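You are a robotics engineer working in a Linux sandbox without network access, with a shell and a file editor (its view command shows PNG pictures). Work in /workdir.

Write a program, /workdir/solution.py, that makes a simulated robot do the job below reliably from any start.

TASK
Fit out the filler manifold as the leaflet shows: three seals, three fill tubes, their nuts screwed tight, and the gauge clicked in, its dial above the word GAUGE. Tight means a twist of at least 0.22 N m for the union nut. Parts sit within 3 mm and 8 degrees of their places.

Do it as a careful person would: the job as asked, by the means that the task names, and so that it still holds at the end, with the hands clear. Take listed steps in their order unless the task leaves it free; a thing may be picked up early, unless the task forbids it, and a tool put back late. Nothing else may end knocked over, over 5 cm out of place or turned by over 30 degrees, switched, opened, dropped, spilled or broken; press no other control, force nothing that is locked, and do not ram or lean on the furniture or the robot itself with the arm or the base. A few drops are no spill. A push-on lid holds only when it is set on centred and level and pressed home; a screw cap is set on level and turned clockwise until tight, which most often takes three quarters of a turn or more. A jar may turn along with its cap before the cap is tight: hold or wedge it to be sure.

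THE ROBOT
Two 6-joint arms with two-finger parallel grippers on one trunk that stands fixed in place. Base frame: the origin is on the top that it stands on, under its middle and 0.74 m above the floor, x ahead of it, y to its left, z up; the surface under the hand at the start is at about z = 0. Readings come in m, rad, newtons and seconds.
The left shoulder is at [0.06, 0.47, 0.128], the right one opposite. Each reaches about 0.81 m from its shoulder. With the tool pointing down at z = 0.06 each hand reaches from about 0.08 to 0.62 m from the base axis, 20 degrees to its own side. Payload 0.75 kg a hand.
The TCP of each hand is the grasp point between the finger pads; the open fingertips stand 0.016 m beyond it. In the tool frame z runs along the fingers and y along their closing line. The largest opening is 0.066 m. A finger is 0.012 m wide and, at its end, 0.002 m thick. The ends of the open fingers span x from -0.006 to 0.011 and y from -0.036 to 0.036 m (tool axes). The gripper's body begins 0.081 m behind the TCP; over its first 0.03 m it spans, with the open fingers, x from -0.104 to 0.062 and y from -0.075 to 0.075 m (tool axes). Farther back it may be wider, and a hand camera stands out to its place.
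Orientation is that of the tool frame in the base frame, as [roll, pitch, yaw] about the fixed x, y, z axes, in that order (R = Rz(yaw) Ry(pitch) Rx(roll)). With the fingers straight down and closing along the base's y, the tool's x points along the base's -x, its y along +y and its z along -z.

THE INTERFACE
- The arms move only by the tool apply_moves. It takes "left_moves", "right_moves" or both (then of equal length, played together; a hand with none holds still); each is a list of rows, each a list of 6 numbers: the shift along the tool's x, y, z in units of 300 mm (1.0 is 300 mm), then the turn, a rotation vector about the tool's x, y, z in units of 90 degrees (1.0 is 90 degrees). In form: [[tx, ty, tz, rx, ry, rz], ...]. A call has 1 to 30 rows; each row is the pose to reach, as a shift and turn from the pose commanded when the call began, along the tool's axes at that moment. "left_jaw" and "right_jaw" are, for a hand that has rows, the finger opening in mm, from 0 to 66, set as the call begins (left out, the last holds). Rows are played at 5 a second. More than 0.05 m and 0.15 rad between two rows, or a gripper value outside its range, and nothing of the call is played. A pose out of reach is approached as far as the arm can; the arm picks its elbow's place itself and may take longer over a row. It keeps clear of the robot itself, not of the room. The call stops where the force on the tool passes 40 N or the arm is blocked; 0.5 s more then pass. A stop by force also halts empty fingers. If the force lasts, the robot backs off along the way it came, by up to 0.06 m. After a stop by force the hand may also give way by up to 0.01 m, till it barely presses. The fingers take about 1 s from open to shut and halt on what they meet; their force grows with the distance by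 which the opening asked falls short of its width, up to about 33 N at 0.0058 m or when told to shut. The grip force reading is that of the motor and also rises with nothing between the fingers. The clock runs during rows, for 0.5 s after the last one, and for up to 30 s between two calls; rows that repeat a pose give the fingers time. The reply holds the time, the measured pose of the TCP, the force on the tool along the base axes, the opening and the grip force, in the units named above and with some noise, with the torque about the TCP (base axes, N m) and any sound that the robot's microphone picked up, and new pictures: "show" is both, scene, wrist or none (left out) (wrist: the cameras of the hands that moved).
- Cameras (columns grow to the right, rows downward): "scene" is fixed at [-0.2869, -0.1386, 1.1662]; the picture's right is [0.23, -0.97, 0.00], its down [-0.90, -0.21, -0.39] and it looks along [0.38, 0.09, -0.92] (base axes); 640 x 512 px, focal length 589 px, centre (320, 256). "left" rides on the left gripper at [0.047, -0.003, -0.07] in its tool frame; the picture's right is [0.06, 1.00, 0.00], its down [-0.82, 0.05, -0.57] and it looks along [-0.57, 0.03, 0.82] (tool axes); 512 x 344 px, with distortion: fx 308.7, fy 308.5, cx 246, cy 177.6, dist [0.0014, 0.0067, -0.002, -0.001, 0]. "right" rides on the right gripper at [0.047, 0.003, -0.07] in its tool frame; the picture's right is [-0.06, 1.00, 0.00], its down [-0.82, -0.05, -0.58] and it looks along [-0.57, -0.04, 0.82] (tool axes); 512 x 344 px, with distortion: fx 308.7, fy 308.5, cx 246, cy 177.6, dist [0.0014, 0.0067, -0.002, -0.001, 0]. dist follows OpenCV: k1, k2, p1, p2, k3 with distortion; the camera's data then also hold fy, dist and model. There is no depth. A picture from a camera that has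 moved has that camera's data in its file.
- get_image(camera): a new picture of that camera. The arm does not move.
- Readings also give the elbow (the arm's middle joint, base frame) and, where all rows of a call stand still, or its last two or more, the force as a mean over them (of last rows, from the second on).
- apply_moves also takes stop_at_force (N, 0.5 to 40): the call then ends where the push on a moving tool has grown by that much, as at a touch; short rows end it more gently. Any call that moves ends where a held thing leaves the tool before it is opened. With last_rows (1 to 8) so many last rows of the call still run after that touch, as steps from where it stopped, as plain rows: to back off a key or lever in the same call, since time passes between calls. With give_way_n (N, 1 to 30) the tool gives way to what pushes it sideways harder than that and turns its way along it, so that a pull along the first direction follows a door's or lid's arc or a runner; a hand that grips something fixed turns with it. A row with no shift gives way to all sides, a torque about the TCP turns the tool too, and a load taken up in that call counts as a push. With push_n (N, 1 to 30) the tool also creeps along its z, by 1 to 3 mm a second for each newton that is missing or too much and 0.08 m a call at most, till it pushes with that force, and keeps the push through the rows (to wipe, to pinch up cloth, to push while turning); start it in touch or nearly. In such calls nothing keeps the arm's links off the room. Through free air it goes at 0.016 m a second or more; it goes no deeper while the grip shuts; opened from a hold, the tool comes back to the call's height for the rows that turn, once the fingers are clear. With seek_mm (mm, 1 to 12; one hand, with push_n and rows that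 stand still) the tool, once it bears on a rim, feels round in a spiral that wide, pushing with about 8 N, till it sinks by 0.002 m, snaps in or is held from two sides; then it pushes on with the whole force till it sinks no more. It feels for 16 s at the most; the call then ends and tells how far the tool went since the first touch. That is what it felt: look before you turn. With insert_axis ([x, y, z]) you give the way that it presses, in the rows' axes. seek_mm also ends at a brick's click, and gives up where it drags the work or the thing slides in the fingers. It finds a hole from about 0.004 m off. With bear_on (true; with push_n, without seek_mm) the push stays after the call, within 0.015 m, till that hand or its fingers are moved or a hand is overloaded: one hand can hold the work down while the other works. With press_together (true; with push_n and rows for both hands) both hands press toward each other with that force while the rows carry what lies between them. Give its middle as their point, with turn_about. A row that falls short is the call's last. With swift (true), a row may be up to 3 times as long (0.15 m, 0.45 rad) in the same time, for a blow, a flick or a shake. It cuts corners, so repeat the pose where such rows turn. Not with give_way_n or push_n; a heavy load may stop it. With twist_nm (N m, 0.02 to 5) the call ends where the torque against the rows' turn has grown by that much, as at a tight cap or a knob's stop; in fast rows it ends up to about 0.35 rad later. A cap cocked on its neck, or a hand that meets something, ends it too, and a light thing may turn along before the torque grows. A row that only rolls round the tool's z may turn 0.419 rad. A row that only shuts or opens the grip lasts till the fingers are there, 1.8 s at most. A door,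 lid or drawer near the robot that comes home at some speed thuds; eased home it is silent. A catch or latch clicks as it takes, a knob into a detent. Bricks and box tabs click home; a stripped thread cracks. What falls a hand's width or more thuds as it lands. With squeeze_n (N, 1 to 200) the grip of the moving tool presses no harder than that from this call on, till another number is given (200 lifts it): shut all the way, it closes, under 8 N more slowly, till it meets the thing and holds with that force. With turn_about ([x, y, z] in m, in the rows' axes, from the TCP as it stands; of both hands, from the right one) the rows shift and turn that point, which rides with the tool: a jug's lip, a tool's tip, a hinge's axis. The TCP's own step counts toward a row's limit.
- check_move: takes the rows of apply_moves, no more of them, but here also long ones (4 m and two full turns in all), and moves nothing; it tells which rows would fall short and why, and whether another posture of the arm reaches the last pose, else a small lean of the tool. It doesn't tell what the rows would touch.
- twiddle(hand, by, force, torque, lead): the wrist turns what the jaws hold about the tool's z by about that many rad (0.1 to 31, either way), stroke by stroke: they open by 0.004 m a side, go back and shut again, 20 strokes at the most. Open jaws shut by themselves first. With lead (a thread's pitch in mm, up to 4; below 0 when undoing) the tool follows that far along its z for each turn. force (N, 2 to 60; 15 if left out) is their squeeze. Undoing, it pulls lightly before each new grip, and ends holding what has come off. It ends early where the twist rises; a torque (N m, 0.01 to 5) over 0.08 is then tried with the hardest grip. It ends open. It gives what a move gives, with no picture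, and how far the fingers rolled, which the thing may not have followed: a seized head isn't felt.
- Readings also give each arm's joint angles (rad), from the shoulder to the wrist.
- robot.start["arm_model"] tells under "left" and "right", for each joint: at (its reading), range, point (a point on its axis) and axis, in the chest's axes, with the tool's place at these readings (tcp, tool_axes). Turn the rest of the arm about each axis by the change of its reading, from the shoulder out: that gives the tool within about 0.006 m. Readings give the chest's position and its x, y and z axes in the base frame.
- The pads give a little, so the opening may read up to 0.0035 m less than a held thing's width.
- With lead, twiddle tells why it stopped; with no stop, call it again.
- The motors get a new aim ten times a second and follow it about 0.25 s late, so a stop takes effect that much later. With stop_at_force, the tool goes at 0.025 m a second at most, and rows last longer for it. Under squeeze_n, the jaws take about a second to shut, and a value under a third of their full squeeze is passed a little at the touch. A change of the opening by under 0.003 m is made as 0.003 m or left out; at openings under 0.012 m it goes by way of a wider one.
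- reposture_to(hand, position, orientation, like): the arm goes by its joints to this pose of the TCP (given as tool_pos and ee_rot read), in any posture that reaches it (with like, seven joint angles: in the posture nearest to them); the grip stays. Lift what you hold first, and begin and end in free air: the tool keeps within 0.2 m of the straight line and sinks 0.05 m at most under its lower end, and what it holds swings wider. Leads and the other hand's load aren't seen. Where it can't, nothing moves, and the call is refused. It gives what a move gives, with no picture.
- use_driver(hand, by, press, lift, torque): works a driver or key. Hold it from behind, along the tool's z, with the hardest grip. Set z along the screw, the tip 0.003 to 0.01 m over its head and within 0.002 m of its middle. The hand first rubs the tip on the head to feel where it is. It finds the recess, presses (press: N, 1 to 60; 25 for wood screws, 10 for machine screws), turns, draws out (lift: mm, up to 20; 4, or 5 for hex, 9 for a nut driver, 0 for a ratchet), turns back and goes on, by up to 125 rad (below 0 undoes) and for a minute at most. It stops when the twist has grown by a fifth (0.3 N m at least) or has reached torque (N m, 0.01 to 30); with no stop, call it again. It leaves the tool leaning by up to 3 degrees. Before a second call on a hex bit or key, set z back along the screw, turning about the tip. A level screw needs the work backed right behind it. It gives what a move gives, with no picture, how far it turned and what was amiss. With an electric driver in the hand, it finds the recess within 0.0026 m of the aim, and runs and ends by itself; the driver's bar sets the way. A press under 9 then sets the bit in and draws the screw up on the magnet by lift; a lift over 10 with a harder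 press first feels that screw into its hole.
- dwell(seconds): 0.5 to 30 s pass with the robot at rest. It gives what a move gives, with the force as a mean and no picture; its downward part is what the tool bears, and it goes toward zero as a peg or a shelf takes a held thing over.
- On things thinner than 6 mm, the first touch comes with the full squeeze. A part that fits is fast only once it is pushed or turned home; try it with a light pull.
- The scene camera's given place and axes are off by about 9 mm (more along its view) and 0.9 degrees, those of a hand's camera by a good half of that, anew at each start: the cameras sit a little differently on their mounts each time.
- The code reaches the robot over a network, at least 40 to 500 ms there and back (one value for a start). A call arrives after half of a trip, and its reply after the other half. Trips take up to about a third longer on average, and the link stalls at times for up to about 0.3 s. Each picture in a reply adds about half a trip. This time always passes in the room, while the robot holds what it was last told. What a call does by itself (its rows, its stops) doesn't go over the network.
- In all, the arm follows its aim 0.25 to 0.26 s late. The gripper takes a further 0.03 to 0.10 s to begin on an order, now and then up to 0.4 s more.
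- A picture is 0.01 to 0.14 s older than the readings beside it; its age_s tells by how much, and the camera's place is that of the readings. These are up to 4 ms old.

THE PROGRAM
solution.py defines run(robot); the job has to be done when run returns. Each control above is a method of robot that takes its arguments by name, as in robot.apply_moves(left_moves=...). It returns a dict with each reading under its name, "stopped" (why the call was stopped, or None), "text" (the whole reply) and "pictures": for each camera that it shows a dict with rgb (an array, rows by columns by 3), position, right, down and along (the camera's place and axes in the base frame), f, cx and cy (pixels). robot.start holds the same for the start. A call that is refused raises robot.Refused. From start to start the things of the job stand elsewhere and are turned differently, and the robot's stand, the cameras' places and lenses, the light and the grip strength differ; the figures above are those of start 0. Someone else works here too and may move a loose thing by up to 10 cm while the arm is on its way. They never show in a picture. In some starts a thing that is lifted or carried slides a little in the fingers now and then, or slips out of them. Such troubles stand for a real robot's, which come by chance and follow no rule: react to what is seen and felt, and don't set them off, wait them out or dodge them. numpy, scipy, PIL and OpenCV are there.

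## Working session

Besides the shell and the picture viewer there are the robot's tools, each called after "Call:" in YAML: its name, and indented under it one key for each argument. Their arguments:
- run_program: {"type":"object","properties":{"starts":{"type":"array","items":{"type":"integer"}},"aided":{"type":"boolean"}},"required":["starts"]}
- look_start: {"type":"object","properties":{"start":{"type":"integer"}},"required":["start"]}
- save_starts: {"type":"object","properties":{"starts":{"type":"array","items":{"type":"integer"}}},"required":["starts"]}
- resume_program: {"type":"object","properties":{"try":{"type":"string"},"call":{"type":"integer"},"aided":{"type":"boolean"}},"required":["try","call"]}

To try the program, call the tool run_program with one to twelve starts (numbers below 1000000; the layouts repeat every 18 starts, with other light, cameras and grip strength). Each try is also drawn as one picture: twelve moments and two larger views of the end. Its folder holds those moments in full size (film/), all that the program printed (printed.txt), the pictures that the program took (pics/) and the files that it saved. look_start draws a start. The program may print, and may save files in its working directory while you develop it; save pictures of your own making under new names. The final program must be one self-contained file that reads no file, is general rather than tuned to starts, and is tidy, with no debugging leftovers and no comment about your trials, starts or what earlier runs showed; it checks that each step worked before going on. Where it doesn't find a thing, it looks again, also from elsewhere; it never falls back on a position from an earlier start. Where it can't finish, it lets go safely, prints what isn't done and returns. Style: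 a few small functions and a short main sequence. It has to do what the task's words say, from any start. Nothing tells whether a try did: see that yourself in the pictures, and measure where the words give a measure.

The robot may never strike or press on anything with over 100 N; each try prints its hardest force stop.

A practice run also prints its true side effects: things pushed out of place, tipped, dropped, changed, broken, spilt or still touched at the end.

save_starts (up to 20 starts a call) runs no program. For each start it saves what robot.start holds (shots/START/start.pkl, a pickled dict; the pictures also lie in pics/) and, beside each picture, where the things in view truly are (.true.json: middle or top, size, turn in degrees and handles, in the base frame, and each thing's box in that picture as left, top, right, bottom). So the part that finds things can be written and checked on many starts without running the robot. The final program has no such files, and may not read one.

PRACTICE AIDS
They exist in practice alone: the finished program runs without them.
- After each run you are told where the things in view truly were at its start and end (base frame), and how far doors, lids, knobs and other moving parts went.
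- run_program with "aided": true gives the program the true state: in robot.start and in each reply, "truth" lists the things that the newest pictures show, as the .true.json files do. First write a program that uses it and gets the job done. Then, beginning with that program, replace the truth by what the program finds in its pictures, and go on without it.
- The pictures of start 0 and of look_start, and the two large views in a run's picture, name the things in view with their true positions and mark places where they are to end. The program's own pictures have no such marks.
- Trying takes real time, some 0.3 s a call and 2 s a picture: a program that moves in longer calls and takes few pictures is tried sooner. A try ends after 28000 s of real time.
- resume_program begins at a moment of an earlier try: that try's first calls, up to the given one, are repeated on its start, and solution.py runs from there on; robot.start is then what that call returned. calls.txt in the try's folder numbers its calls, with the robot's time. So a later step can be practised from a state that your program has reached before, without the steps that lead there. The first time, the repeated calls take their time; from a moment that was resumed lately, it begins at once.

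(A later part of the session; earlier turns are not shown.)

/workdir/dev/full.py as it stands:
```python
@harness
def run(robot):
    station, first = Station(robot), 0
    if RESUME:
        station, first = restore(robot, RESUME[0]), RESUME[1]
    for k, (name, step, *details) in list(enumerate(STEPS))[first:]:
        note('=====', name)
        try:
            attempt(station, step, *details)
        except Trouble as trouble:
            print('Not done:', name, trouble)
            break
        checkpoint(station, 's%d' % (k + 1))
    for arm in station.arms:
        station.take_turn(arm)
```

View /workdir/v/m.png

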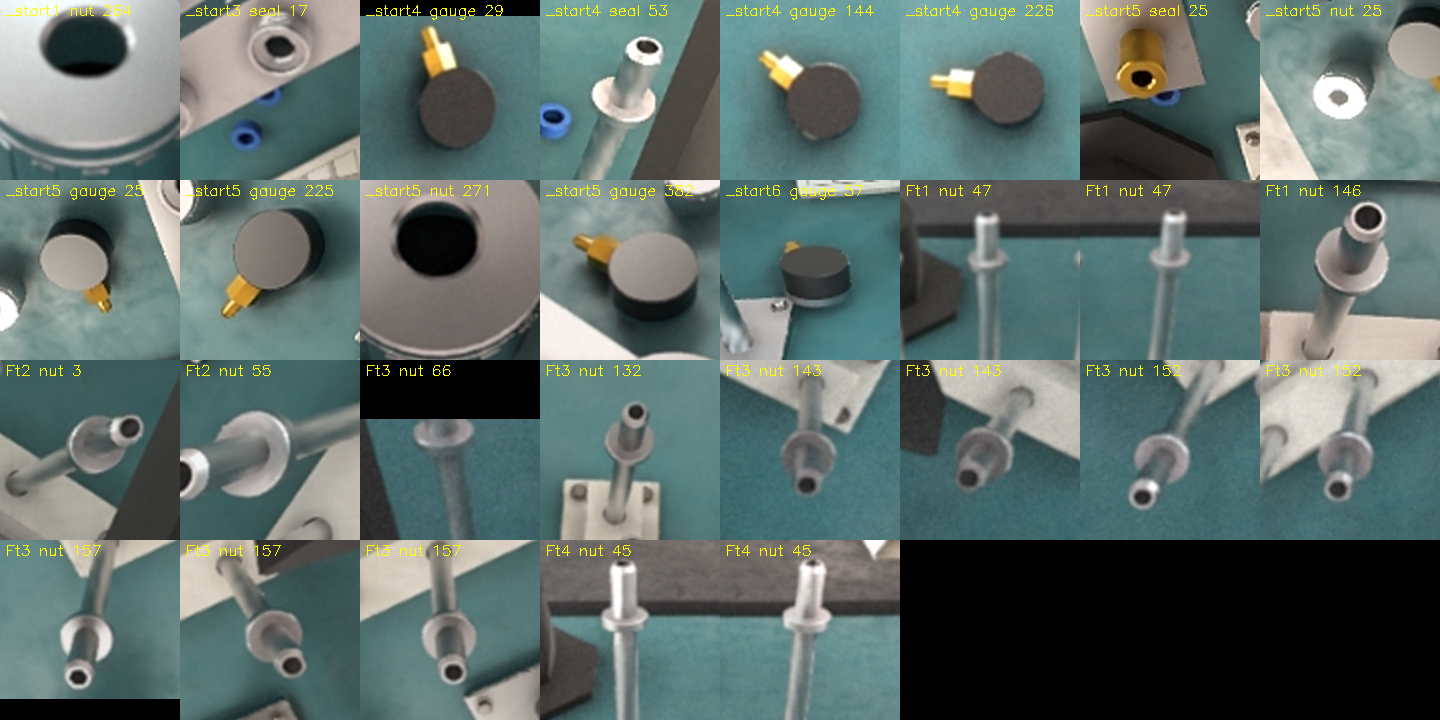

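```bash
cd /workdir; ls; wc -l src/*.py dev/hook.py dev/full.py; cat src/a_space.py src/b_arm.py
```

```text
__pycache__
dev
pics
runs
shots
solution.py
src
start0
v
  185 src/a_space.py
  204 src/b_arm.py
  234 src/c_vision.py
  153 src/d_models.py
  158 src/e_calib.py
   94 src/f_survey.py
  276 src/g_handle.py
  174 src/h_job.py
   79 dev/hook.py
   15 dev/full.py
 1572 total
"""Fits out the filler manifold: three seals, three fill tubes, three union nuts and the gauge.

Each arm calibrates itself on the manifold with its hand camera. Things are found by matching models
to those pictures, and paths are planned round them. Lengths are in m and angles in rad, in the base
frame; the tables of part dimensions are in mm.
"""
import collections
import contextlib
import functools
import itertools

import cv2
import numpy as np
from scipy.optimize import least_squares
from scipy.sparse.csgraph import dijkstra
from scipy.spatial.transform import Rotation

MM = 1e-3
DEG = np.pi / 180
X, Y, Z = np.eye(3)


class Trouble(Exception):
    """A step did not work."""


# ---------------------------------------------------------------- poses and solids

def rot(vector):
    vector = np.asarray(vector, float)
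    return Rotation.from_rotvec(vector.reshape(-1, 3)).as_matrix().reshape(vector.shape + (3,))


def turn_of(T):
    return Rotation.from_matrix(T[..., :3, :3].reshape(-1, 3, 3)).as_rotvec().reshape(T.shape[:-2] + (3,))


def pose(place=(0, 0, 0), axes=np.eye(3)):
    place = np.asarray(place, float)
    T = np.zeros(np.broadcast_shapes(place.shape[:-1], axes.shape[:-2]) + (4, 4))
    T[..., :3, :3], T[..., :3, 3], T[..., 3, 3] = axes, place, 1
    return T


def flat_pose(x, y, yaw=0.0):
    x, y, yaw = np.broadcast_arrays(x, y, yaw)
    return pose(np.stack([x, y, 0 * x], -1), rot(yaw[..., None] * Z))


def from_twist(twist):
    return pose(twist[..., :3], rot(twist[..., 3:]))


def to_twist(T):
    return np.concatenate([T[..., :3, 3], turn_of(T)], -1)


def inv(T):
    return np.linalg.inv(T)


def apply(T, points):
    return points @ np.swapaxes(T[..., :3, :3], -1, -2) + T[..., None, :3, 3]


def norm(vectors):
    return np.linalg.norm(vectors, axis=-1)


def grid(*axes):
    return np.stack(np.meshgrid(*axes, indexing='ij'), -1).reshape(-1, len(axes))


def box(xs, ys, zs):
    """A solid is its frame and its half sizes with a rounding radius; this one from limits in mm."""
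    limits = np.array([xs, ys, zs]) * MM
    return pose(limits.mean(1)), np.r_[np.ptp(limits, axis=1) / 2, 0]


def rod(a, b, radius):
    """A cylinder between two points, all in mm."""
    a, b = np.array(a) * MM, np.array(b) * MM
    axes = Rotation.align_vectors([b - a], [Z])[0].as_matrix()
    return pose((a + b) / 2, axes), np.array([0, 0, norm(b - a) / 2, radius * MM])


def placed(T, solids):
    return [(T @ frame, size) for frame, size in solids]


def distance(points, solids):
    """Signed distance from each point to the nearest solid."""
    def join(a, b):
        return np.hypot(np.maximum(a, 0), np.maximum(b, 0)) + np.minimum(np.maximum(a, b), 0)

    flat = points.reshape(-1, 3).T.astype(np.float32)
    nearest = np.full(flat.shape[1], np.inf, np.float32)
    for frame, size in solids:
        frame, size = frame.astype(np.float32), size.astype(np.float32)
        x, y, z = np.abs(frame[:3, :3].T @ (flat - frame[:3, 3:])) - size[:3, None]
        nearest = np.minimum(nearest, join(join(x, y) - size[3], z))
    return nearest.reshape(points.shape[:-1])


def in_sight(eye, points, solids):
    way = eye - points
    steps = np.geomspace(0.004, 0.3, 28)
    steps = np.minimum(steps / norm(way)[:, None], 1)
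    return distance(points[:, None] + steps[..., None] * way[:, None], solids).min(1) > -0.3 * MM


# ---------------------------------------------------------------- kinematics

UPPER_ARM = np.array([0.05955, 0, 0.3])
FOREARM = 0.3
HAND = 0.1997
WRIST_TO_TOOL = rot(Y * np.pi / 2)
JOINT_LOW = np.array([-2.6, -1.3, 0.45, -2.4, 0.25, -3.0])
JOINT_HIGH = np.array([2.6, 1.18, 3.0, 2.4, 2.15, 3.0])

# Spreads of what the calibration finds: joint zeros, give under load, the foot's pose and the tool's mount.
ERROR_SPREAD = np.r_[[0.05] * 6, [0.005] * 4, [0.006] * 3, 0.008, 0.008, 1e-6, [0.001] * 3, [0.005] * 3]


def shoulder(side):
    return np.array([0.06, 0.47 * side, 0.128])


def chain(q, side):
    """The tool's pose and each joint's point and axis, for joint angles q (side: left 1, right -1)."""
    links = [shoulder(side), 0 * X, UPPER_ARM, FOREARM * X, 0 * X, 0 * X]
    local = np.array([-side * Z, Y, Y, -side * X, Y, -side * X])
    turns = rot((q - [0, 0, np.pi / 2, 0, 0, 0])[..., None] * local)
    R, p = np.broadcast_to(np.eye(3), q.shape[:-1] + (3, 3)), 0
    points, axes = [], []
    for j in range(6):
        p = p + R @ links[j]
        points.append(p)
        axes.append(R @ local[j])
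        R = R @ turns[..., j, :, :]
    R = R @ WRIST_TO_TOOL
    return pose(p + HAND * R[..., 2], R), np.stack(points, -2), np.stack(axes, -2)


def solve_chain(T, side):
    """Joint angles for tool poses, elbow up; a pose beyond reach gives an elbow out of range."""
    x, y, z = np.moveaxis(T[..., :3, 3] - HAND * T[..., :3, 2] - shoulder(side), -1, 0)
    upper, kink = norm(UPPER_ARM), np.arctan2(UPPER_ARM[0], UPPER_ARM[2])
    bend = np.arccos(np.clip((x * x + y * y + z * z - upper ** 2 - FOREARM ** 2) / (2 * upper * FOREARM), -1, 1))
    lean = np.arctan2(np.hypot(x, y), z) - np.arctan2(FOREARM * np.sin(bend), upper + FOREARM * np.cos(bend))
    heading = np.arctan2(y, x)
    forearm = rot(heading[..., None] * Z) @ rot((lean + bend - np.pi / 2)[..., None] * Y)
    M = np.swapaxes(forearm, -1, -2) @ T[..., :3, :3] @ WRIST_TO_TOOL.T
    return np.stack([-side * heading, lean - kink, bend + kink, -side * np.arctan2(M[..., 1, 0], -M[..., 2, 0]),
                     np.arccos(np.clip(M[..., 0, 0], -1, 1)), -side * np.arctan2(M[..., 0, 1], M[..., 0, 2])], -1)


def gravity_torque(q, side):
    tool, points, axes = chain(q, side)
    hand = apply(tool, np.array([[-0.015, 0, -0.1]]))[..., 0, :]
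    torque = np.zeros(q.shape)
    for joints, weight, centre in ((2, 9, points[..., 2, :]), (3, 6, points[..., 4, :]), (5, 7, hand)):
        torque[..., :joints] += (np.cross(centre[..., None, :] - points, -weight * Z) * axes).sum(-1)[..., :joints]
    return torque


def joint_errors(q, side, errors):
    """How far the joints truly lie from their readings."""
    return errors[:6] + np.r_[0, errors[6:10], 0] * gravity_torque(q, side)


def foot_error(side, errors):
    return pose(shoulder(side)) @ from_twist(errors[10:16]) @ pose(-shoulder(side))


def true_pose(q, side, errors):
    return foot_error(side, errors) @ chain(q + joint_errors(q, side, errors), side)[0] @ from_twist(errors[16:])


def tool_axes(yaw, pitch=0.0):
    """Fingers down and the camera toward yaw; pitch then swings the fingertips toward the camera's side."""
    yaw, pitch = np.broadcast_arrays(yaw, pitch)
    return rot(yaw[..., None] * Z) @ rot(-pitch[..., None] * Y) @ np.diag([1.0, -1, -1])


# ---------------------------------------------------------------- the arm

OPEN = 0.066

# Balls (x, y, z, radius) in the tool frame; a finger's y counts from its pad.
FINGER_BALLS = MM * np.array([
    (1, 1.5, 13, 3), (6.5, 1.5, 13, 3), (-1, 3, 4, 4.5), (7, 4, 4, 5), (-6, 6, -10, 7), (7, 8, -10, 8),
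    (-11, 9, -28, 10), (11, 11, -28, 11), (-12, 12, -52, 14), (12, 12, -52, 14)])
HAND_BALLS = MM * np.array([
    (-80, 0, -113, 33), (0, -58, -90, 23), (0, 58, -90, 23), (52, 0, -84, 18), (0, -30, -90, 23), (0, 0, -90, 23),
    (0, 30, -90, 23), (-45, 0, -125, 22), (0, 0, -125, 36), (0, 0, -160, 34), (0, 0, -200, 38)])
NO_BALLS = np.zeros((0, 4))

# How far a joint trails its command: by gravity (per N m), by friction, and by friction that grows with gravity.
SAG = MM * np.array([0, 2.5, 2.3, 13, 2, 0])
FRICTION = MM * np.array([2.2, 3.8, 8, 2.8, 3.5, 2.7])
LOADED_FRICTION = MM * np.array([0, 1.5, 0, 0, 0, 0])
STIFFNESS = np.array([43, 265, 227, 10.4, 37, 10.4])


class Arm:
    """One arm: its readings, its calibration, and moves that allow for the friction of its joints."""

    def __init__(self, robot, name):
        self.robot, self.name, self.side = robot, name, 1 if name == 'left' else -1
        self.errors = np.zeros(len(ERROR_SPREAD))
        self.sightings, self.pictures = [], []
        self.load, self.heard = NO_BALLS, ''
        self.read(robot.start)
        self.eye = inv(chain(self.q, self.side)[0]) @ camera_pose(robot.start['pictures'][name])
        self.forget_aim()

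    def read(self, reply):
        axes = Rotation.from_euler('xyz', reply[self.name + '_ee_rot']).as_matrix()
        self.q = solve_chain(pose(reply[self.name + '_tool_pos'], axes), self.side)
        self.width = reply[self.name + '_grip_width']
        self.reply = reply
        self.heard += str(reply.get('heard', ''))

    def lag(self, q, way):
        """Command minus reading of joints at q that last moved this way (from -1 to 1)."""
        torque = gravity_torque(q, self.side)
        return way * (FRICTION + LOADED_FRICTION * np.abs(torque)) - SAG * torque

    def forget_aim(self):
        """After a move of the robot's own, the command is known only from the readings."""
        self.aim = self.q + self.lag(self.q, 0)

    def tool(self, q=None):
        return true_pose(self.q if q is None else q, self.side, self.errors)

    def joints(self, T):
        """The readings at which the tool truly has these poses."""
        q = solve_chain(inv(foot_error(self.side, self.errors)) @ T @ inv(from_twist(self.errors[16:])), self.side)
        q = q - joint_errors(q - self.errors[:6], self.side, self.errors)
        q[..., 5] = (q[..., 5] + np.pi) % (2 * np.pi) - np.pi
        return q

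    def slack(self, q):
        """How far the nearest joint is from its limit."""
        both = np.stack([q, q + self.errors[:6]])
        return np.minimum(both - JOINT_LOW, JOINT_HIGH - both).min((0, -1))

    def solids(self):
        _, points, _ = chain(self.q + self.errors[:6], self.side)
        return [rod(points[1] / MM, points[2] / MM, 50), rod(points[2] / MM, points[4] / MM, 50),
                *placed(self.tool(), [box((-104, 70), (-80, 80), (-240, 16))])]

    def clearance(self, q, solids, width=None, load=None):
        """The least gap between the arm, with what it holds, and the solids or the arm itself."""
        finger = FINGER_BALLS + [0, (self.width if width is None else width) / 2, 0, 0]
        balls = np.vstack([HAND_BALLS, finger, finger * [1, -1, 1, 1], self.load if load is None else load])
        points = apply(foot_error(self.side, self.errors), chain(q + self.errors[:6], self.side)[1])
        hand = apply(self.tool(q), balls[:, :3])
        share = np.array([0, 0.2, 0.4, 0.6, 0.8])[:, None]
        elbow = points[..., 2:3, :]
        links = np.concatenate([elbow + share * (points[..., 4:5, :] - elbow),
                                elbow + share[1:3] * (points[..., 1:2, :] - elbow)], -2)
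        radii = np.array([0.05, 0.04, 0.035, 0.035, 0.032, 0.045, 0.045])
        own = norm(hand[..., :4, None, :] - links[..., None, :, :]) - balls[:4, 3:] - radii
        gaps = distance(np.concatenate([hand, links[..., :6, :]], -2), solids) - np.r_[balls[:, 3], radii[:6]]
        return np.minimum(gaps.min(-1), own.min((-1, -2)) + 0.01)

    def send(self, aims, jaw=None, **options):
        """Plays commanded joint angles, one row each."""
        if jaw is not None:
            options[self.name + '_jaw'] = float(jaw / MM)
        for first in range(0, len(aims), 20):
            part = aims[first:first + 20]
            steps = inv(chain(self.aim, self.side)[0]) @ chain(part, self.side)[0]
            rows = to_twist(steps) / np.repeat([0.3, np.pi / 2], 3)
            shown = options if first + 20 >= len(aims) else {**options, 'show': 'none'}
            self.read(self.robot.apply_moves(**{self.name + '_moves': rows.tolist()}, **shown))
            self.aim = part[-1]
            if self.reply['stopped'] or np.abs(self.aim - self.q).max() > 0.2:
                self.aim = self.q
                raise Trouble(f"the {self.name} arm was held up: {self.reply['stopped'] or 'out of reach'}")
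            if 'out of reach' in self.reply['text']:
                self.forget_aim()

    def follow(self, path, rest=1, push=None, point=0 * X, **options):
        """Moves through joint readings; each joint's command leads by the lag that it has to overcome.

        With push, the move may end in touch, and the point that rides with the tool bears down with that force.
        """
        steps = np.diff(np.vstack([self.q, path]), axis=0)
        aims = path + self.lag(path, np.clip(steps * len(path) / (2 * MM), -1, 1))
        aims -= (push or 0) * self.jacobian(point)[2] / STIFFNESS
        self.send(np.vstack([aims] + [aims[-1]] * rest), **options)
        if push is None:
            self.aim = self.aim - 0.5 * np.clip(path[-1] - self.q, -0.012, 0.012)

    def jacobian(self, point):
        _, points, axes = chain(self.q + self.errors[:6], self.side)
        return np.hstack([np.cross(axes, apply(self.tool(), point[None]) - points), axes]).T

    def nudge(self, goal, point=0 * X, **options):
        """A fine move of a point that rides with the tool; it spares the elbow, and gives up some tilt for that."""
        weights = np.array([1, 1, 0.5, 0.04, 0.04, 0.02])
        wanted = weights * np.r_[-self.miss(goal, point), turn_of(goal @ inv(self.tool()))]
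        slopes = weights[:, None] * self.jacobian(point)
        damping = np.array([0.02, 0.02, 0.02 if np.abs(self.joints(goal) - self.q)[2] > 0.018 else 1, 0.04, 0.02, 0.02])
        step = np.linalg.solve(slopes.T @ slopes + np.diag(damping ** 2), slopes.T @ wanted)
        self.follow((self.q + step)[None], point=point, **options)

    def hold(self, rows, **options):
        self.send(np.tile(self.aim, (rows, 1)), **options)

    def line(self, start, goal, step):
        """Joint readings along the straight way between two tool poses."""
        shift, turn = goal[:3, 3] - start[:3, 3], turn_of(goal @ inv(start))
        count = int(max(norm(shift) / step, norm(turn) / (4 * step))) + 1
        share = np.arange(1, count + 1)[:, None] / count
        return self.joints(pose(start[:3, 3] + share * shift, rot(share * turn) @ start[:3, :3]))

    def glide(self, goal, step=0.012, **options):
        path = self.line(self.tool(), goal, step)
        if self.slack(path).min() < -0.035:
            raise Trouble(f'the {self.name} arm cannot reach there')
        self.follow(path, **options)

    def miss(self, goal, point=0 * X):
        """Where a point that rides with the tool is, less where it would be with the tool at the goal."""
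        return (self.tool() - goal)[:3] @ np.r_[point, 1]

    def settle(self, goal, point=0 * X, within=0.5 * MM, tries=8):
        for k in range(tries):
            self.nudge(goal, point)
            if norm(self.miss(goal, point) * [1, 1, 0.3]) < within:
                break
        note('settle', k + 1, self.miss(goal, point) / MM)

    def travel(self, goal, solids, step=0.035, **options):
        """Goes to joint readings by a way that keeps clear of the solids."""
        corners = find_way(self, goal, solids)
        path = []
        for a, b in zip(corners, corners[1:]):
            tools = chain(np.linspace(a, b, 21), self.side)[0]
            moves = to_twist(inv(tools[:-1]) @ tools[1:])
            rows = 20 * max(norm(moves[:, :3]).max() / step, norm(moves[:, 3:]).max() / 0.115)
            path.extend(np.linspace(a, b, int(max(rows, np.abs(b - a).max() / 0.15)) + 2)[1:])
            path.append(b)
        self.follow(np.array(path[:-1]), **options)

    def view(self):
        return View(self.reply['pictures'][self.name], self.tool() @ self.eye, finger_outlines(self.eye, self.width))


def find_way(arm, goal, solids, margin=0.022):
    """Corners of a free way in joint space: a lazy search through random postures."""
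    ends = np.array([arm.q, goal])
    room = arm.clearance(ends, solids) - 0.002

    def free(a, b):
        q = np.linspace(a, b, int(norm((b - a) * weights) / 0.012) + 3)
        wanted = (room + 0.12 * norm((q[:, None] - ends) * weights)).min(1)
        return np.all(arm.clearance(q, solids) > np.minimum(wanted, margin))

    weights = np.array([0.5, 0.5, 0.4, 0.2, 0.2, 0.1])
    if free(*ends):
        return ends
    random = np.random.default_rng(0)
    anchors = np.vstack([ends, ends * [1, 0, 0, 0, 0, 1] + [0, -0.7, 1.9, 0, 1.3, 0]])
    for spread in (0.2, 0.35, 0.6):
        nodes = random.dirichlet([0.4, 0.4, 0.2, 0.2], 500) @ anchors + random.normal(0, spread, (500, 6)) * random.random((500, 1))
        nodes = np.vstack([ends, nodes[(arm.slack(nodes) > 0) & (arm.clearance(nodes, solids) > margin)][:120]])
        cost = norm((nodes[:, None] - nodes) * weights) + 0.03
        checked = {}
        for _ in range(500):
            after = dijkstra(cost, indices=1, return_predecessors=True)[1]
            if after[0] < 0:
                break
            way = [0]
            while way[-1] != 1:
                way.append(after[way[-1]])
            for a, b in zip(way, way[1:]):
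                if not checked.get((a, b)) and not checked.setdefault((a, b), free(nodes[a], nodes[b])):
                    cost[a, b] = cost[b, a] = 0
                    break
            else:
                return nodes[way]
    raise Trouble(f'the {arm.name} arm has no free way')
```

```bash
cd /workdir; cat src/c_vision.py src/d_models.py
```

```text
# ---------------------------------------------------------------- pictures and models

# Channels in which edges are sought (ANY: a step of any colour, either way), and kinds of surface for a model's marks.
RED, GREY, BLUISH, YELLOWISH, BACKDROP, ANY = range(6)
TABLE, LIGHT, DARK, BLUE, BRASS, PALE = range(6)

FINGER_OUTLINE = MM * np.array([(15.3, 17.8, -20), (8.7, 0, 15.9), (-1.5, -0.15, 15.3), (-14.6, 3.55, -20.15)])


def camera_pose(picture):
    axes = Rotation.from_matrix(np.array([picture['right'], picture['down'], picture['along']]).T)
    return pose(picture['position'], axes.as_matrix())


def finger_outlines(eye, width):
    """The part of a hand picture that each finger hides, as corners in the camera's frame."""
    c, a, b, d = FINGER_OUTLINE + Y * width / 2
    outline = np.array([b, a, c, c + 0.2 * Y, 2 * d - b + 0.2 * Y, 2 * d - b])
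    return [apply(inv(eye), outline * [1, side, 1]) for side in (1, -1)]


def ramp(value, low, high):
    return np.clip((value - low) / (high - low), 0, 1)


def sample(image, pixels):
    shape, flat = pixels.shape[:-1], pixels.reshape(-1, 2).astype(np.float32)
    padded = np.pad(flat, ((0, -len(flat) % 256 + 256), (0, 0))).reshape(-1, 256, 2)
    values = cv2.remap(image, padded, None, cv2.INTER_LINEAR, borderMode=cv2.BORDER_CONSTANT)
    return values.reshape((-1,) + image.shape[2:])[:len(flat)].reshape(shape + image.shape[2:])


class View:
    """A picture with its camera's pose; what the fingers hide is masked."""

    def __init__(self, picture, camera, hidden=()):
        self.picture, self.camera, self.hidden = picture, camera, list(hidden)
        free = np.pad(np.ones(np.array(picture['rgb'].shape[:2]) - 4, np.uint8), 2)
        for outline in hidden:
            corners = outline[:, :2] / outline[:, 2:] * picture['f'] + [picture['cx'], picture['cy']]
            cv2.fillPoly(free, [np.int32(corners.clip(-30000, 30000))], 0)
        self.free = cv2.erode(free, np.ones((5, 5)))

    @functools.lru_cache(8)
    def layers(self):
        """The channels in which edges are sought, and how likely each kind of surface is."""
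        r, g, b = np.moveaxis(cv2.GaussianBlur(self.picture['rgb'].astype(np.float32), (0, 0), 0.6), -1, 0)
        grey, teal = (r + g + b) / 3, (g + b) / 2 - r
        blue = ramp((b - g) / (grey + 12), 0.15, 0.28) * ramp((b - g) / np.maximum(b - r, 5), 0.33, 0.48)
        brass, tint = ramp((r - b) / (grey + 12), 0.45, 0.8), teal / (grey + 12) * (1 - blue)
        bench = (tint > 0.15) & (grey > 40)
        typical, level = (np.median(tint[bench]), np.percentile(grey[bench], 60)) if bench.sum() > 2000 else (0.33, 75)
        table, shade = ramp(tint, 0.35 * float(typical), 0.75 * float(typical)), grey / float(level)
        plain = 1 - np.maximum.reduce([table, blue, brass])
        dark = np.maximum(plain * ramp(shade, 1.25, 0.95), ramp(shade, 0.65, 0.45))
        return ([r, grey, b - g, r - b, np.maximum(2 * teal, grey - 0.8 * float(level)), np.dstack([r, g, b])],
                [table * ramp(shade, 0.35, 0.55), plain * ramp(shade, 1.15, 1.5), dark, blue, brass, plain * ramp(shade, 0.8, 1.15)])

    def without(self, solids):
        """The same view with known solids masked too."""
        outlines = []
        for frame, size in solids:
            corners = grid(*[np.linspace(-1, 1, 7)] * 3) * (size[:3] + [size[3], size[3], 0])
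            corners = apply(inv(self.camera) @ frame, corners)
            corners = corners[corners[:, 2] > 0.02]
            if len(corners):
                outlines.append(corners[cv2.convexHull(np.float32(corners[:, :2] / corners[:, 2:]), returnPoints=False)[:, 0]])
        return View(self.picture, self.camera, self.hidden + outlines)

    def pixels(self, points):
        local = (points - self.camera[:3, 3]) @ self.camera[:3, :3]
        x, y = np.moveaxis(np.clip(local[..., :2] / np.maximum(local[..., 2:], 1e-4), -2, 2), -1, 0)
        k1, k2, p1, p2, k3 = self.picture.get('dist', np.zeros(5))
        r2 = x * x + y * y
        gain = 1 + r2 * (k1 + r2 * (k2 + r2 * k3))
        u, v = x * gain + 2 * p1 * x * y + p2 * (r2 + 2 * x * x), y * gain + p1 * (r2 + 2 * y * y) + 2 * p2 * x * y
        f = self.picture['f']
        return np.stack([f * u + self.picture['cx'], self.picture.get('fy', f) * v + self.picture['cy']], -1)

    def eye_in(self, T):
        return (inv(T) @ self.camera)[:3, 3]

    def shows(self, points):
        return sample(self.free, self.pixels(points)) > 0

    def agreement(self, marks, T):
        """For each pose and mark: whether the picture shows that kind of surface there; hidden is 0.4."""
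        pixels = self.pixels(apply(T, marks[:, :3]))
        value = np.zeros(pixels.shape[:-1], np.float32)
        for kind in np.unique(marks[:, 3]).astype(int):
            value[..., marks[:, 3] == kind] = sample(self.layers()[1][kind], pixels[..., marks[:, 3] == kind, :])
        return np.where(sample(self.free, pixels) > 0, value, 0.4)

    def edge_pixels(self, edges, T):
        points = apply(T, edges[:, :3])
        pixels = self.pixels(points)
        along = self.pixels(points + 1e-4 * edges[:, 3:6] @ T[:3, :3].T) - pixels
        along /= norm(along)[:, None] + 1e-12
        return pixels, np.c_[along[:, 1], -along[:, 0]]

    def seek_edges(self, edges, T, reach):
        """For each edge point: the nearest strong step across it, its normal, and whether it is in view and found."""
        pixels, normals = self.edge_pixels(edges, T)
        steps = np.arange(-reach - 1, reach + 1.01, 0.5)
        slope = np.zeros((len(edges), len(steps) - 2), np.float32)
        for channel in np.unique(edges[:, 6]).astype(int):
            rows = edges[:, 6] == channel
            across, along = pixels[rows, None] + steps[:, None] * normals[rows, None], normals[rows, None, ::-1] * [1, -1]
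            profile = sum(sample(self.layers()[0][channel], across + k * along) for k in (-1, 0, 1)) / 3
            rise = profile[:, 2:] - profile[:, :-2]
            slope[rows] = np.abs(rise).max(-1) if channel == ANY else rise
        steps = steps[1:-1]
        peaks = np.where((slope[:, 1:-1] >= slope[:, 2:]) & (slope[:, 1:-1] > slope[:, :-2]), slope[:, 1:-1], 0)
        i, k = np.arange(len(edges)), np.argmax(peaks * np.exp(-0.5 * (steps[1:-1] / reach) ** 2), axis=1)
        a, b, c = slope[i, k], slope[i, k + 1], slope[i, k + 2]
        offset = steps[k + 1] + np.clip(0.25 * (a - c) / np.minimum(a - 2 * b + c, -1e-3), -0.5, 0.5)
        found = pixels + offset[:, None] * normals
        shown = sample(self.free, pixels) > 0
        return found, normals, shown, shown & (peaks[i, k] > 4) & (sample(self.free, found) > 0)


def line_edge(a, b, channel, count):
    """Edge points (place, direction, channel) from a to b in mm; the channel is higher on their left."""
    a, b = np.array(a) * MM, np.array(b) * MM
    share = (np.arange(count)[:, None] + 0.7) / (count + 0.4)
    return np.c_[a + share * (b - a), np.tile((b - a) / norm(b - a), (count, 1)), np.full(count, channel)]


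def outline_edge(corners, channel, counts):
    ends = zip(corners, np.roll(corners, -1, 0), itertools.cycle(counts))
    return np.vstack([line_edge(a, b, channel, count) for a, b, count in ends])


def level_outline(xs, ys, z, channel, counts):
    return outline_edge([(xs[0], ys[0], z), (xs[1], ys[0], z), (xs[1], ys[1], z), (xs[0], ys[1], z)], channel, counts)


def circle(centre, radius, count):
    angle = (np.arange(count) + 0.5) * 2 * np.pi / count
    return (np.array(centre) + radius * np.c_[np.cos(angle), np.sin(angle), 0 * angle]) * MM


def ring_edge(centre, radius, channel, count, hole=False):
    along = np.cross(Z, circle((0, 0, 0), 1 / MM, count))
    return np.c_[circle(centre, radius, count), -along if hole else along, np.full(count, channel)]


def silhouette(points, eye, channel, count, dark=False):
    """Edge points round the outline that a convex body shows to the eye."""
    facing = Rotation.align_vectors([Z], [points.mean(0) - eye])[0].apply(points - eye)
    hull = cv2.convexHull(np.float32(facing[:, :2] / facing[:, 2:]), clockwise=not dark, returnPoints=False)[:, 0]
    sides = points[np.roll(hull, -1)] - points[hull]
    lengths = norm(facing[np.roll(hull, -1), :2] - facing[hull, :2])
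    spots = np.interp((np.arange(count) + 0.5) / count * lengths.sum(), np.r_[0, np.cumsum(lengths)], np.arange(len(hull) + 1))
    side = spots.astype(int)
    return np.c_[points[hull[side]] + (spots - side)[:, None] * sides[side], sides[side] / norm(sides[side])[:, None], np.full(count, channel)]


def lathe(*rings):
    """Points on a round body from (radius, height) pairs in mm."""
    return np.vstack([circle((0, 0, z), radius, 48) for radius, z in rings])


def near_side(edges, eye):
    return edges[((eye - edges[:, :3]) * edges[:, :3])[:, :2].sum(1) > 0]


def marks(kind, points):
    points = np.reshape(points, (-1, 3))
    return np.c_[points, np.full(len(points), kind)]


def fit_edges(sights, T, spread, reaches, pivot=np.eye(4)):
    """Refines a pose on (view, edge model) pairs; spread is how unsure its six parts are, at a pivot on the model.

    Returns the pose, the share of the edge points in view that it explains, and its covariance.
    A seventh unknown takes up how far bright things bloom in the picture.
    """
    def moved(x):
        return T @ pivot @ from_twist(x[..., :6] * spread) @ inv(pivot)

    def residuals(x):
        return np.concatenate([((view.pixels(apply(moved(x), edges[:, :3])) - found) * normals).sum(-1)
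                               + 0.3 * x[..., 6:] * (edges[:, 6] != ANY) for view, edges, found, normals in matches], -1)

    x, spread = np.zeros(7), np.array(spread, float)
    for reach in reaches:
        matches, in_view, now = [], 0, moved(x)
        for view, model in sights:
            edges = model(view.eye_in(now))
            found, normals, shown, good = view.seek_edges(edges, now, reach)
            matches.append((view, edges[good], found[good], normals[good]))
            in_view += shown.sum()
        for _ in range(4):
            trials = residuals(x + 1e-3 * np.eye(8, 7, -1))
            error, slopes = trials[0], (trials[1:] - trials[0]) / 1e-3
            weights = 1 / (error ** 2 + (reach / 5) ** 2)
            information = (slopes * weights) @ slopes.T + np.eye(7)
            x = x - np.linalg.solve(information, (slopes * weights) @ error + x)
    share = np.sum(np.abs(residuals(x)) < 0.9) / max(in_view, 12)
    return moved(x), share, inv(information)[:6, :6] * np.outer(spread, spread)


def edge_support(view, edges, T, trials):
    """How much edge the picture shows along the model's edges at each trial pose near T."""
    normals, total = view.edge_pixels(edges, T)[1], 0
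    for channel in np.unique(edges[:, 6]).astype(int):
        image = np.log(np.maximum(view.layers()[0][RED if channel == ANY else channel], 0) + 20)
        image = cv2.GaussianBlur(image, (0, 0), 2)
        slopes = np.dstack([cv2.Sobel(image, -1, 1, 0), cv2.Sobel(image, -1, 0, 1)]) * view.free[..., None] / 8
        rows = edges[:, 6] == channel
        steps = (sample(slopes, view.pixels(apply(trials, edges[rows, :3]))) * normals[rows]).sum(-1)
        total += np.clip(np.abs(steps) if channel == ANY else steps, 0, 0.04).sum(-1)
    return total


def search(view, model_marks, step, yaws, least, count, height=0.0):
    """Distinct upright poses on the bench at which a model's marks agree with the picture, best first."""
    anchor = model_marks[0, :3] + height * Z
    spots = grid(np.arange(-0.25, 0.7, step), np.arange(-0.75, 0.7, step), [anchor[2]])
    pixels = view.pixels(spots)
    spots = spots[sample(view.layers()[1][int(model_marks[0, 3])] * view.free, pixels) > 0.6]
    poses = (pose(spots)[:, None] @ pose(axes=rot(np.outer(yaws, Z))) @ pose(-model_marks[0, :3])).reshape(-1, 4, 4)
    for used, keep in ((5, 8000), (12, 2000), (len(model_marks), 2000)):
        scores = view.agreement(model_marks[:used], poses).mean(-1)
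        best = np.argsort(-scores)[:keep]
        poses, scores = poses[best], scores[best]
    poses, found = poses[scores > least], []
    while len(poses) and len(found) < count:
        found.append(poses[0])
        poses = poses[norm(poses[:, :3, 3] - poses[0, :3, 3]) > 0.02]
    return found


# ---------------------------------------------------------------- the station and its parts

Model = collections.namedtuple('Model', 'name marks edges solids step yaws')
FULL_TURN = np.arange(-180, 180, 5) * DEG
HALF_TURN = np.arange(-90, 90, 3) * DEG

PORTS = MM * np.array([(0, 75, 150), (0, 0, 150), (0, -75, 150)])
SOCKET = MM * np.array([0, -145, 160])

MANIFOLD_SOLIDS = [
    box((-50, 50), (-189.6, 149.6), (0, 7.4)), box((-25, 25), (-175, 135), (105.7, 137.5)),
    rod((0, -160, 0), (0, -160, 110), 10), rod((0, 120, 0), (0, 120, 110), 10),
    rod((0, 135, 123), (0, 152, 123), 13), rod((0, 152, 123), (0, 158, 123), 26), rod((0, -145, 137), (0, -145, 160), 10.8),
    *[rod((0, y, 137), (0, y, 150), 15) for y in (75, 0, -75)]]
MANIFOLD_MARKS = np.vstack([
    marks(BRASS, MM * np.array([0, -152, 160])), marks(LIGHT, MM * grid([0], [38, -110, -38, 110], [137.5])),
    marks(DARK, PORTS - 0.003 * Z), marks(BRASS, circle((0, -145, 160), 7.5, 4)),
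    marks(LIGHT, MM * grid([-17, 17], [-165, -110, -38, 38, 110], [137.5]))])
MANIFOLD_EDGES = np.vstack([
    level_outline((-25.1, 25.1), (-175, 135), 137.5, RED, (8, 40)),
    level_outline((-49.9, 49.9), (-189.6, 149.6), 7.4, RED, (10, 30)),
    ring_edge((0, -145, 160.1), 10.8, YELLOWISH, 24)])
MANIFOLD_HOLES = np.vstack([ring_edge((0, -145, 159.2), 4.8, YELLOWISH, 12, hole=True),
                            *[ring_edge((0, y, 147.3), 6.8, GREY, 12, hole=True) for y in (75, 0, -75)]])
MANIFOLD_FRONT = np.vstack([
    line_edge((-25.1, -175, 105.7), (-25.1, 135, 105.7), RED, 30),
    *[outline_edge([(-25.1, y + w, 115.3), (-25.1, y - w, 115.3), (-25.1, y - w, 126.8), (-25.1, y + w, 126.8)], RED, (4, 2))
      for y, w in ((75, 20.1), (0, 20.1), (-75, 20.1), (-145, 18.1))]])

WALL = box((390, 900), (-1500, 1500), (0, 1200))
ROBOT_SOLIDS = [
    box((-2000, 2000), (-2000, 2000), (-100, 0)), rod((0, 0, 0), (0, 0, 55), 52), rod((0, 0, 0), (-8, 0, 100), 36),
    rod((0, 0, 60), (-200, 0, 610), 30),
    *[solid for y in (470, -470) for solid in (rod((60, y, 0), (60, y, 20), 108), rod((60, y, 0), (60, y, 160), 72),
                                               box((-160, 60), (y - 55, y + 55), (0, 85)))]]


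def manifold_edges(eye):
    front = MANIFOLD_FRONT if (-0.025 - eye[0]) > 0.25 * norm(eye - PORTS[1]) else MANIFOLD_FRONT[:0]
    edges = np.vstack([MANIFOLD_EDGES, front])
    near_lip = (edges[:, 6] == YELLOWISH) & (((edges[:, :3] - SOCKET) * (eye - SOCKET))[:, :2].sum(1) > 0)
    return np.vstack([edges[in_sight(eye, edges[:, :3], MANIFOLD_SOLIDS) & ~near_lip], MANIFOLD_HOLES])


def finger_edges(width):
    sides = []
    for side in (1, -1):
        corners = (FINGER_OUTLINE + Y * width / 2)[::-side] * [1, side, 1] / MM
        sides += [line_edge(a, b, BACKDROP, count) for a, b, count in zip(corners, corners[1:], (14, 5, 14))]
    return np.vstack(sides)


def visible(edges, solids):
    return lambda eye: edges[in_sight(eye, edges[:, :3], solids)]


RACK_SOLIDS = [box((-110, 110), (-35, 35), (0, 4.6)), box((-88, 88), (-18, 18), (0, 50.3))]
RACK_HOLES = MM * grid([-65, 0, 65], [0], [5.5])
RACK = Model('tube rack', np.vstack([
    marks(LIGHT, MM * grid([32, -32], [0], [50])), marks(LIGHT, MM * grid([-80, 80], [-10, 10], [50])),
    marks(LIGHT, MM * grid([-75, 0, 75], [-29, 29], [4])), marks(LIGHT, MM * grid([-103, 103], [0], [4])),
    marks(TABLE, MM * grid([-90, -30, 30, 90], [-47, 47], [0])), marks(TABLE, MM * grid([-121, 121], [-20, 20], [0]))]),
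    visible(np.vstack([level_outline((-110.2, 110.2), (-35.2, 35.2), 4.6, RED, (20, 8)),
                       level_outline((-88, 88), (-18, 18), 50.3, RED, (20, 6))]), RACK_SOLIDS), RACK_SOLIDS, 0.005, HALF_TURN)

STAND_SOLIDS = [box((-35, 35), (-35, 35), (0, 5)), rod((0, 0, 0), (0, 0, 30.5), 16)]
STAND = Model('gauge stand', np.vstack([
    marks(DARK, MM * np.array([0, 0, 29])), marks(LIGHT, circle((0, 0, 30), 11, 6)),
    marks(LIGHT, MM * np.array([(28, 0, 5), (0, 28, 5), (-28, 0, 5), (0, -28, 5)])), marks(TABLE, circle((0, 0, 0), 50, 8))]),
    visible(np.vstack([level_outline((-34.5, 34.5), (-34.5, 34.5), 4.7, RED, [8]), ring_edge((0, 0, 30.6), 5.3, GREY, 8, hole=True)]),
            STAND_SOLIDS), STAND_SOLIDS, 0.002, HALF_TURN[:30:2])

# The leaflet's frame is on its lower edge; it leans back toward +x.
LEAFLET_FACE = pose(axes=rot(29 * DEG * Y))
LEAFLET = Model('leaflet', np.vstack([
    marks(LIGHT, MM * np.array([6, 0, 10])), marks(TABLE, MM * grid([-14], [0, 70, -70], [0])),
    marks(LIGHT, MM * grid([6], [70, -70, 140, -140, 200, -200], [10])), marks(TABLE, MM * grid([-14], [140, -140, 200, -200], [0])),
    marks(LIGHT, apply(LEAFLET_FACE, MM * grid([0], [-200, -100, 0, 100, 200], [60, 140]))),
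    marks(TABLE, MM * grid([0, 15], [-228, 228], [0]))]),
    lambda eye: outline_edge([(14, 210, 25), (0, 210, 0), (0, -210, 0), (14, -210, 25)], RED, (4, 30, 4, 0)),
    [box((0, 195), (-215, 215), (0, 6)), *placed(LEAFLET_FACE, [box((-2, 30), (-215, 215), (0, 305))]),
     box((100, 195), (-215, 215), (0, 170))], 0.008, HALF_TURN[12:-12])


def seal_edges(eye):
    outline = silhouette(lathe((11, 0.6), (12, 1.8), (12, 9.5), (11.3, 10)), eye, BLUISH, 40)
    return np.vstack([outline, near_side(ring_edge((0, 0, 10), 6.8, BLUISH, 20, hole=True), eye)])


def seal_top_edges(eye):
    """Without the foot, which a port mirrors."""
    edges = seal_edges(eye)
    return edges[edges[:, 2] > 5 * MM]


SEAL = Model('seal', np.vstack([marks(BLUE, circle((0, 0, 10), 9.5, 8)), marks(BLUE, circle((0, 0, 5), 9.5, 4))]),
             seal_edges, [rod((0, 0, 0), (0, 0, 10), 12)], 0.002, [0])

NUT = Model('nut', np.vstack([marks(PALE, circle((0, 0, 24), 13, 4)), marks(DARK, circle((0, 0, 24), 2, 3)),
                              marks(PALE, circle((0, 0, 24), 16, 6)), marks(TABLE, circle((0, 0, 12), 36, 8))]),
            lambda eye: np.vstack([ring_edge((0, 0, 24), 19.4, RED, 32), near_side(ring_edge((0, 0, 24), 7, RED, 20, hole=True), eye)]),
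            [rod((0, 0, 0), (0, 0, 24), 20)], 0.002, [0])

# A tube's frame is at its lower end.
TUBE_SOLIDS = [rod((0, 0, 0), (0, 0, 165), 6), rod((0, 0, 136), (0, 0, 139), 12)]


def tube_edges(eye):
    stub = silhouette(lathe((6, 141), (6, 162.5), (4.9, 165)), eye, ANY, 30)
    edges = np.vstack([ring_edge((0, 0, 165), 3.8, GREY, 16, hole=True), stub[stub[:, 2] > 0.142],
                       silhouette(lathe((12, 136), (12, 139)), eye, ANY, 36)])
    return edges[in_sight(eye, edges[:, :3], TUBE_SOLIDS)]


TUBE = Model('tube', np.vstack([marks(DARK, MM * np.array([0, 0, 165])), marks(LIGHT, circle((0, 0, 140), 9.5, 6))]),
             tube_edges, TUBE_SOLIDS, 0.002, [0])

# The gauge's frame is under the middle of its case as it lies on its dial, with the stem toward +x.
ALONG_STEM = pose(12 * MM * Z, rot(Y * np.pi / 2))
GAUGE_SOLIDS = [rod((0, 0, 0), (0, 0, 24), 25), rod((24, 0, 12), (39, 0, 12), 8.5), rod((39, 0, 12), (54, 0, 12), 4)]
GAUGE_BODIES = [(lathe((25.2, 0), (25.2, 5.5), (24.9, 23.2), (24.2, 24)), BACKDROP, 48),
                (apply(ALONG_STEM, np.vstack([circle((0, 0, z), 9.8, 6) for z in (23, 39)])[:, [1, 0, 2]]), YELLOWISH, 30),
                (apply(ALONG_STEM, lathe((4, 39), (4, 52), (2.6, 54))), YELLOWISH, 24)]


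def gauge_edges(eye):
    """The outlines of case, hexagon and plug, and the line between the dark case and its bright bezel."""
    bezel = near_side(ring_edge((0, 0, 5.5), 25, GREY, 48, hole=True), eye)
    found = [bezel[in_sight(eye, bezel[:, :3], GAUGE_SOLIDS) & (np.hypot(*eye[:2]) > abs(eye[2]))]]
    for i, (points, channel, count) in enumerate(GAUGE_BODIES):
        edges = silhouette(points, eye, channel, count, dark=i == 0)
        behind = edges[:, :3] + 0.012 * (edges[:, :3] - eye) / norm(edges[:, :3] - eye)[:, None]
        edges[(edges[:, 2] < 5.5 * MM) & (i == 0), 6] = ANY
        found.append(edges[in_sight(eye, behind, GAUGE_SOLIDS[:i] + GAUGE_SOLIDS[i + 1:])])
    return np.vstack(found)


GAUGE = Model('gauge', np.vstack([
    marks(BRASS, MM * np.array([(32, 0, 19), (47, 0, 13)])), marks(DARK, circle((0, 0, 24), 18, 8)),
    marks(BRASS, MM * np.array([(29, 0, 19), (35, 0, 17), (43, 0, 13), (51, 0, 12)])), marks(DARK, circle((0, 0, 24), 8, 3))]),
    gauge_edges, GAUGE_SOLIDS, 0.002, FULL_TURN)


class Part:
    """A part that lies loose (seat None), or stands in a seat."""

    def __init__(self, model, T, seat=None):
        self.model, self.pose, self.seat, self.fitted = model, T, seat, False

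    def solids(self):
        return placed(self.pose, self.model.solids)
```

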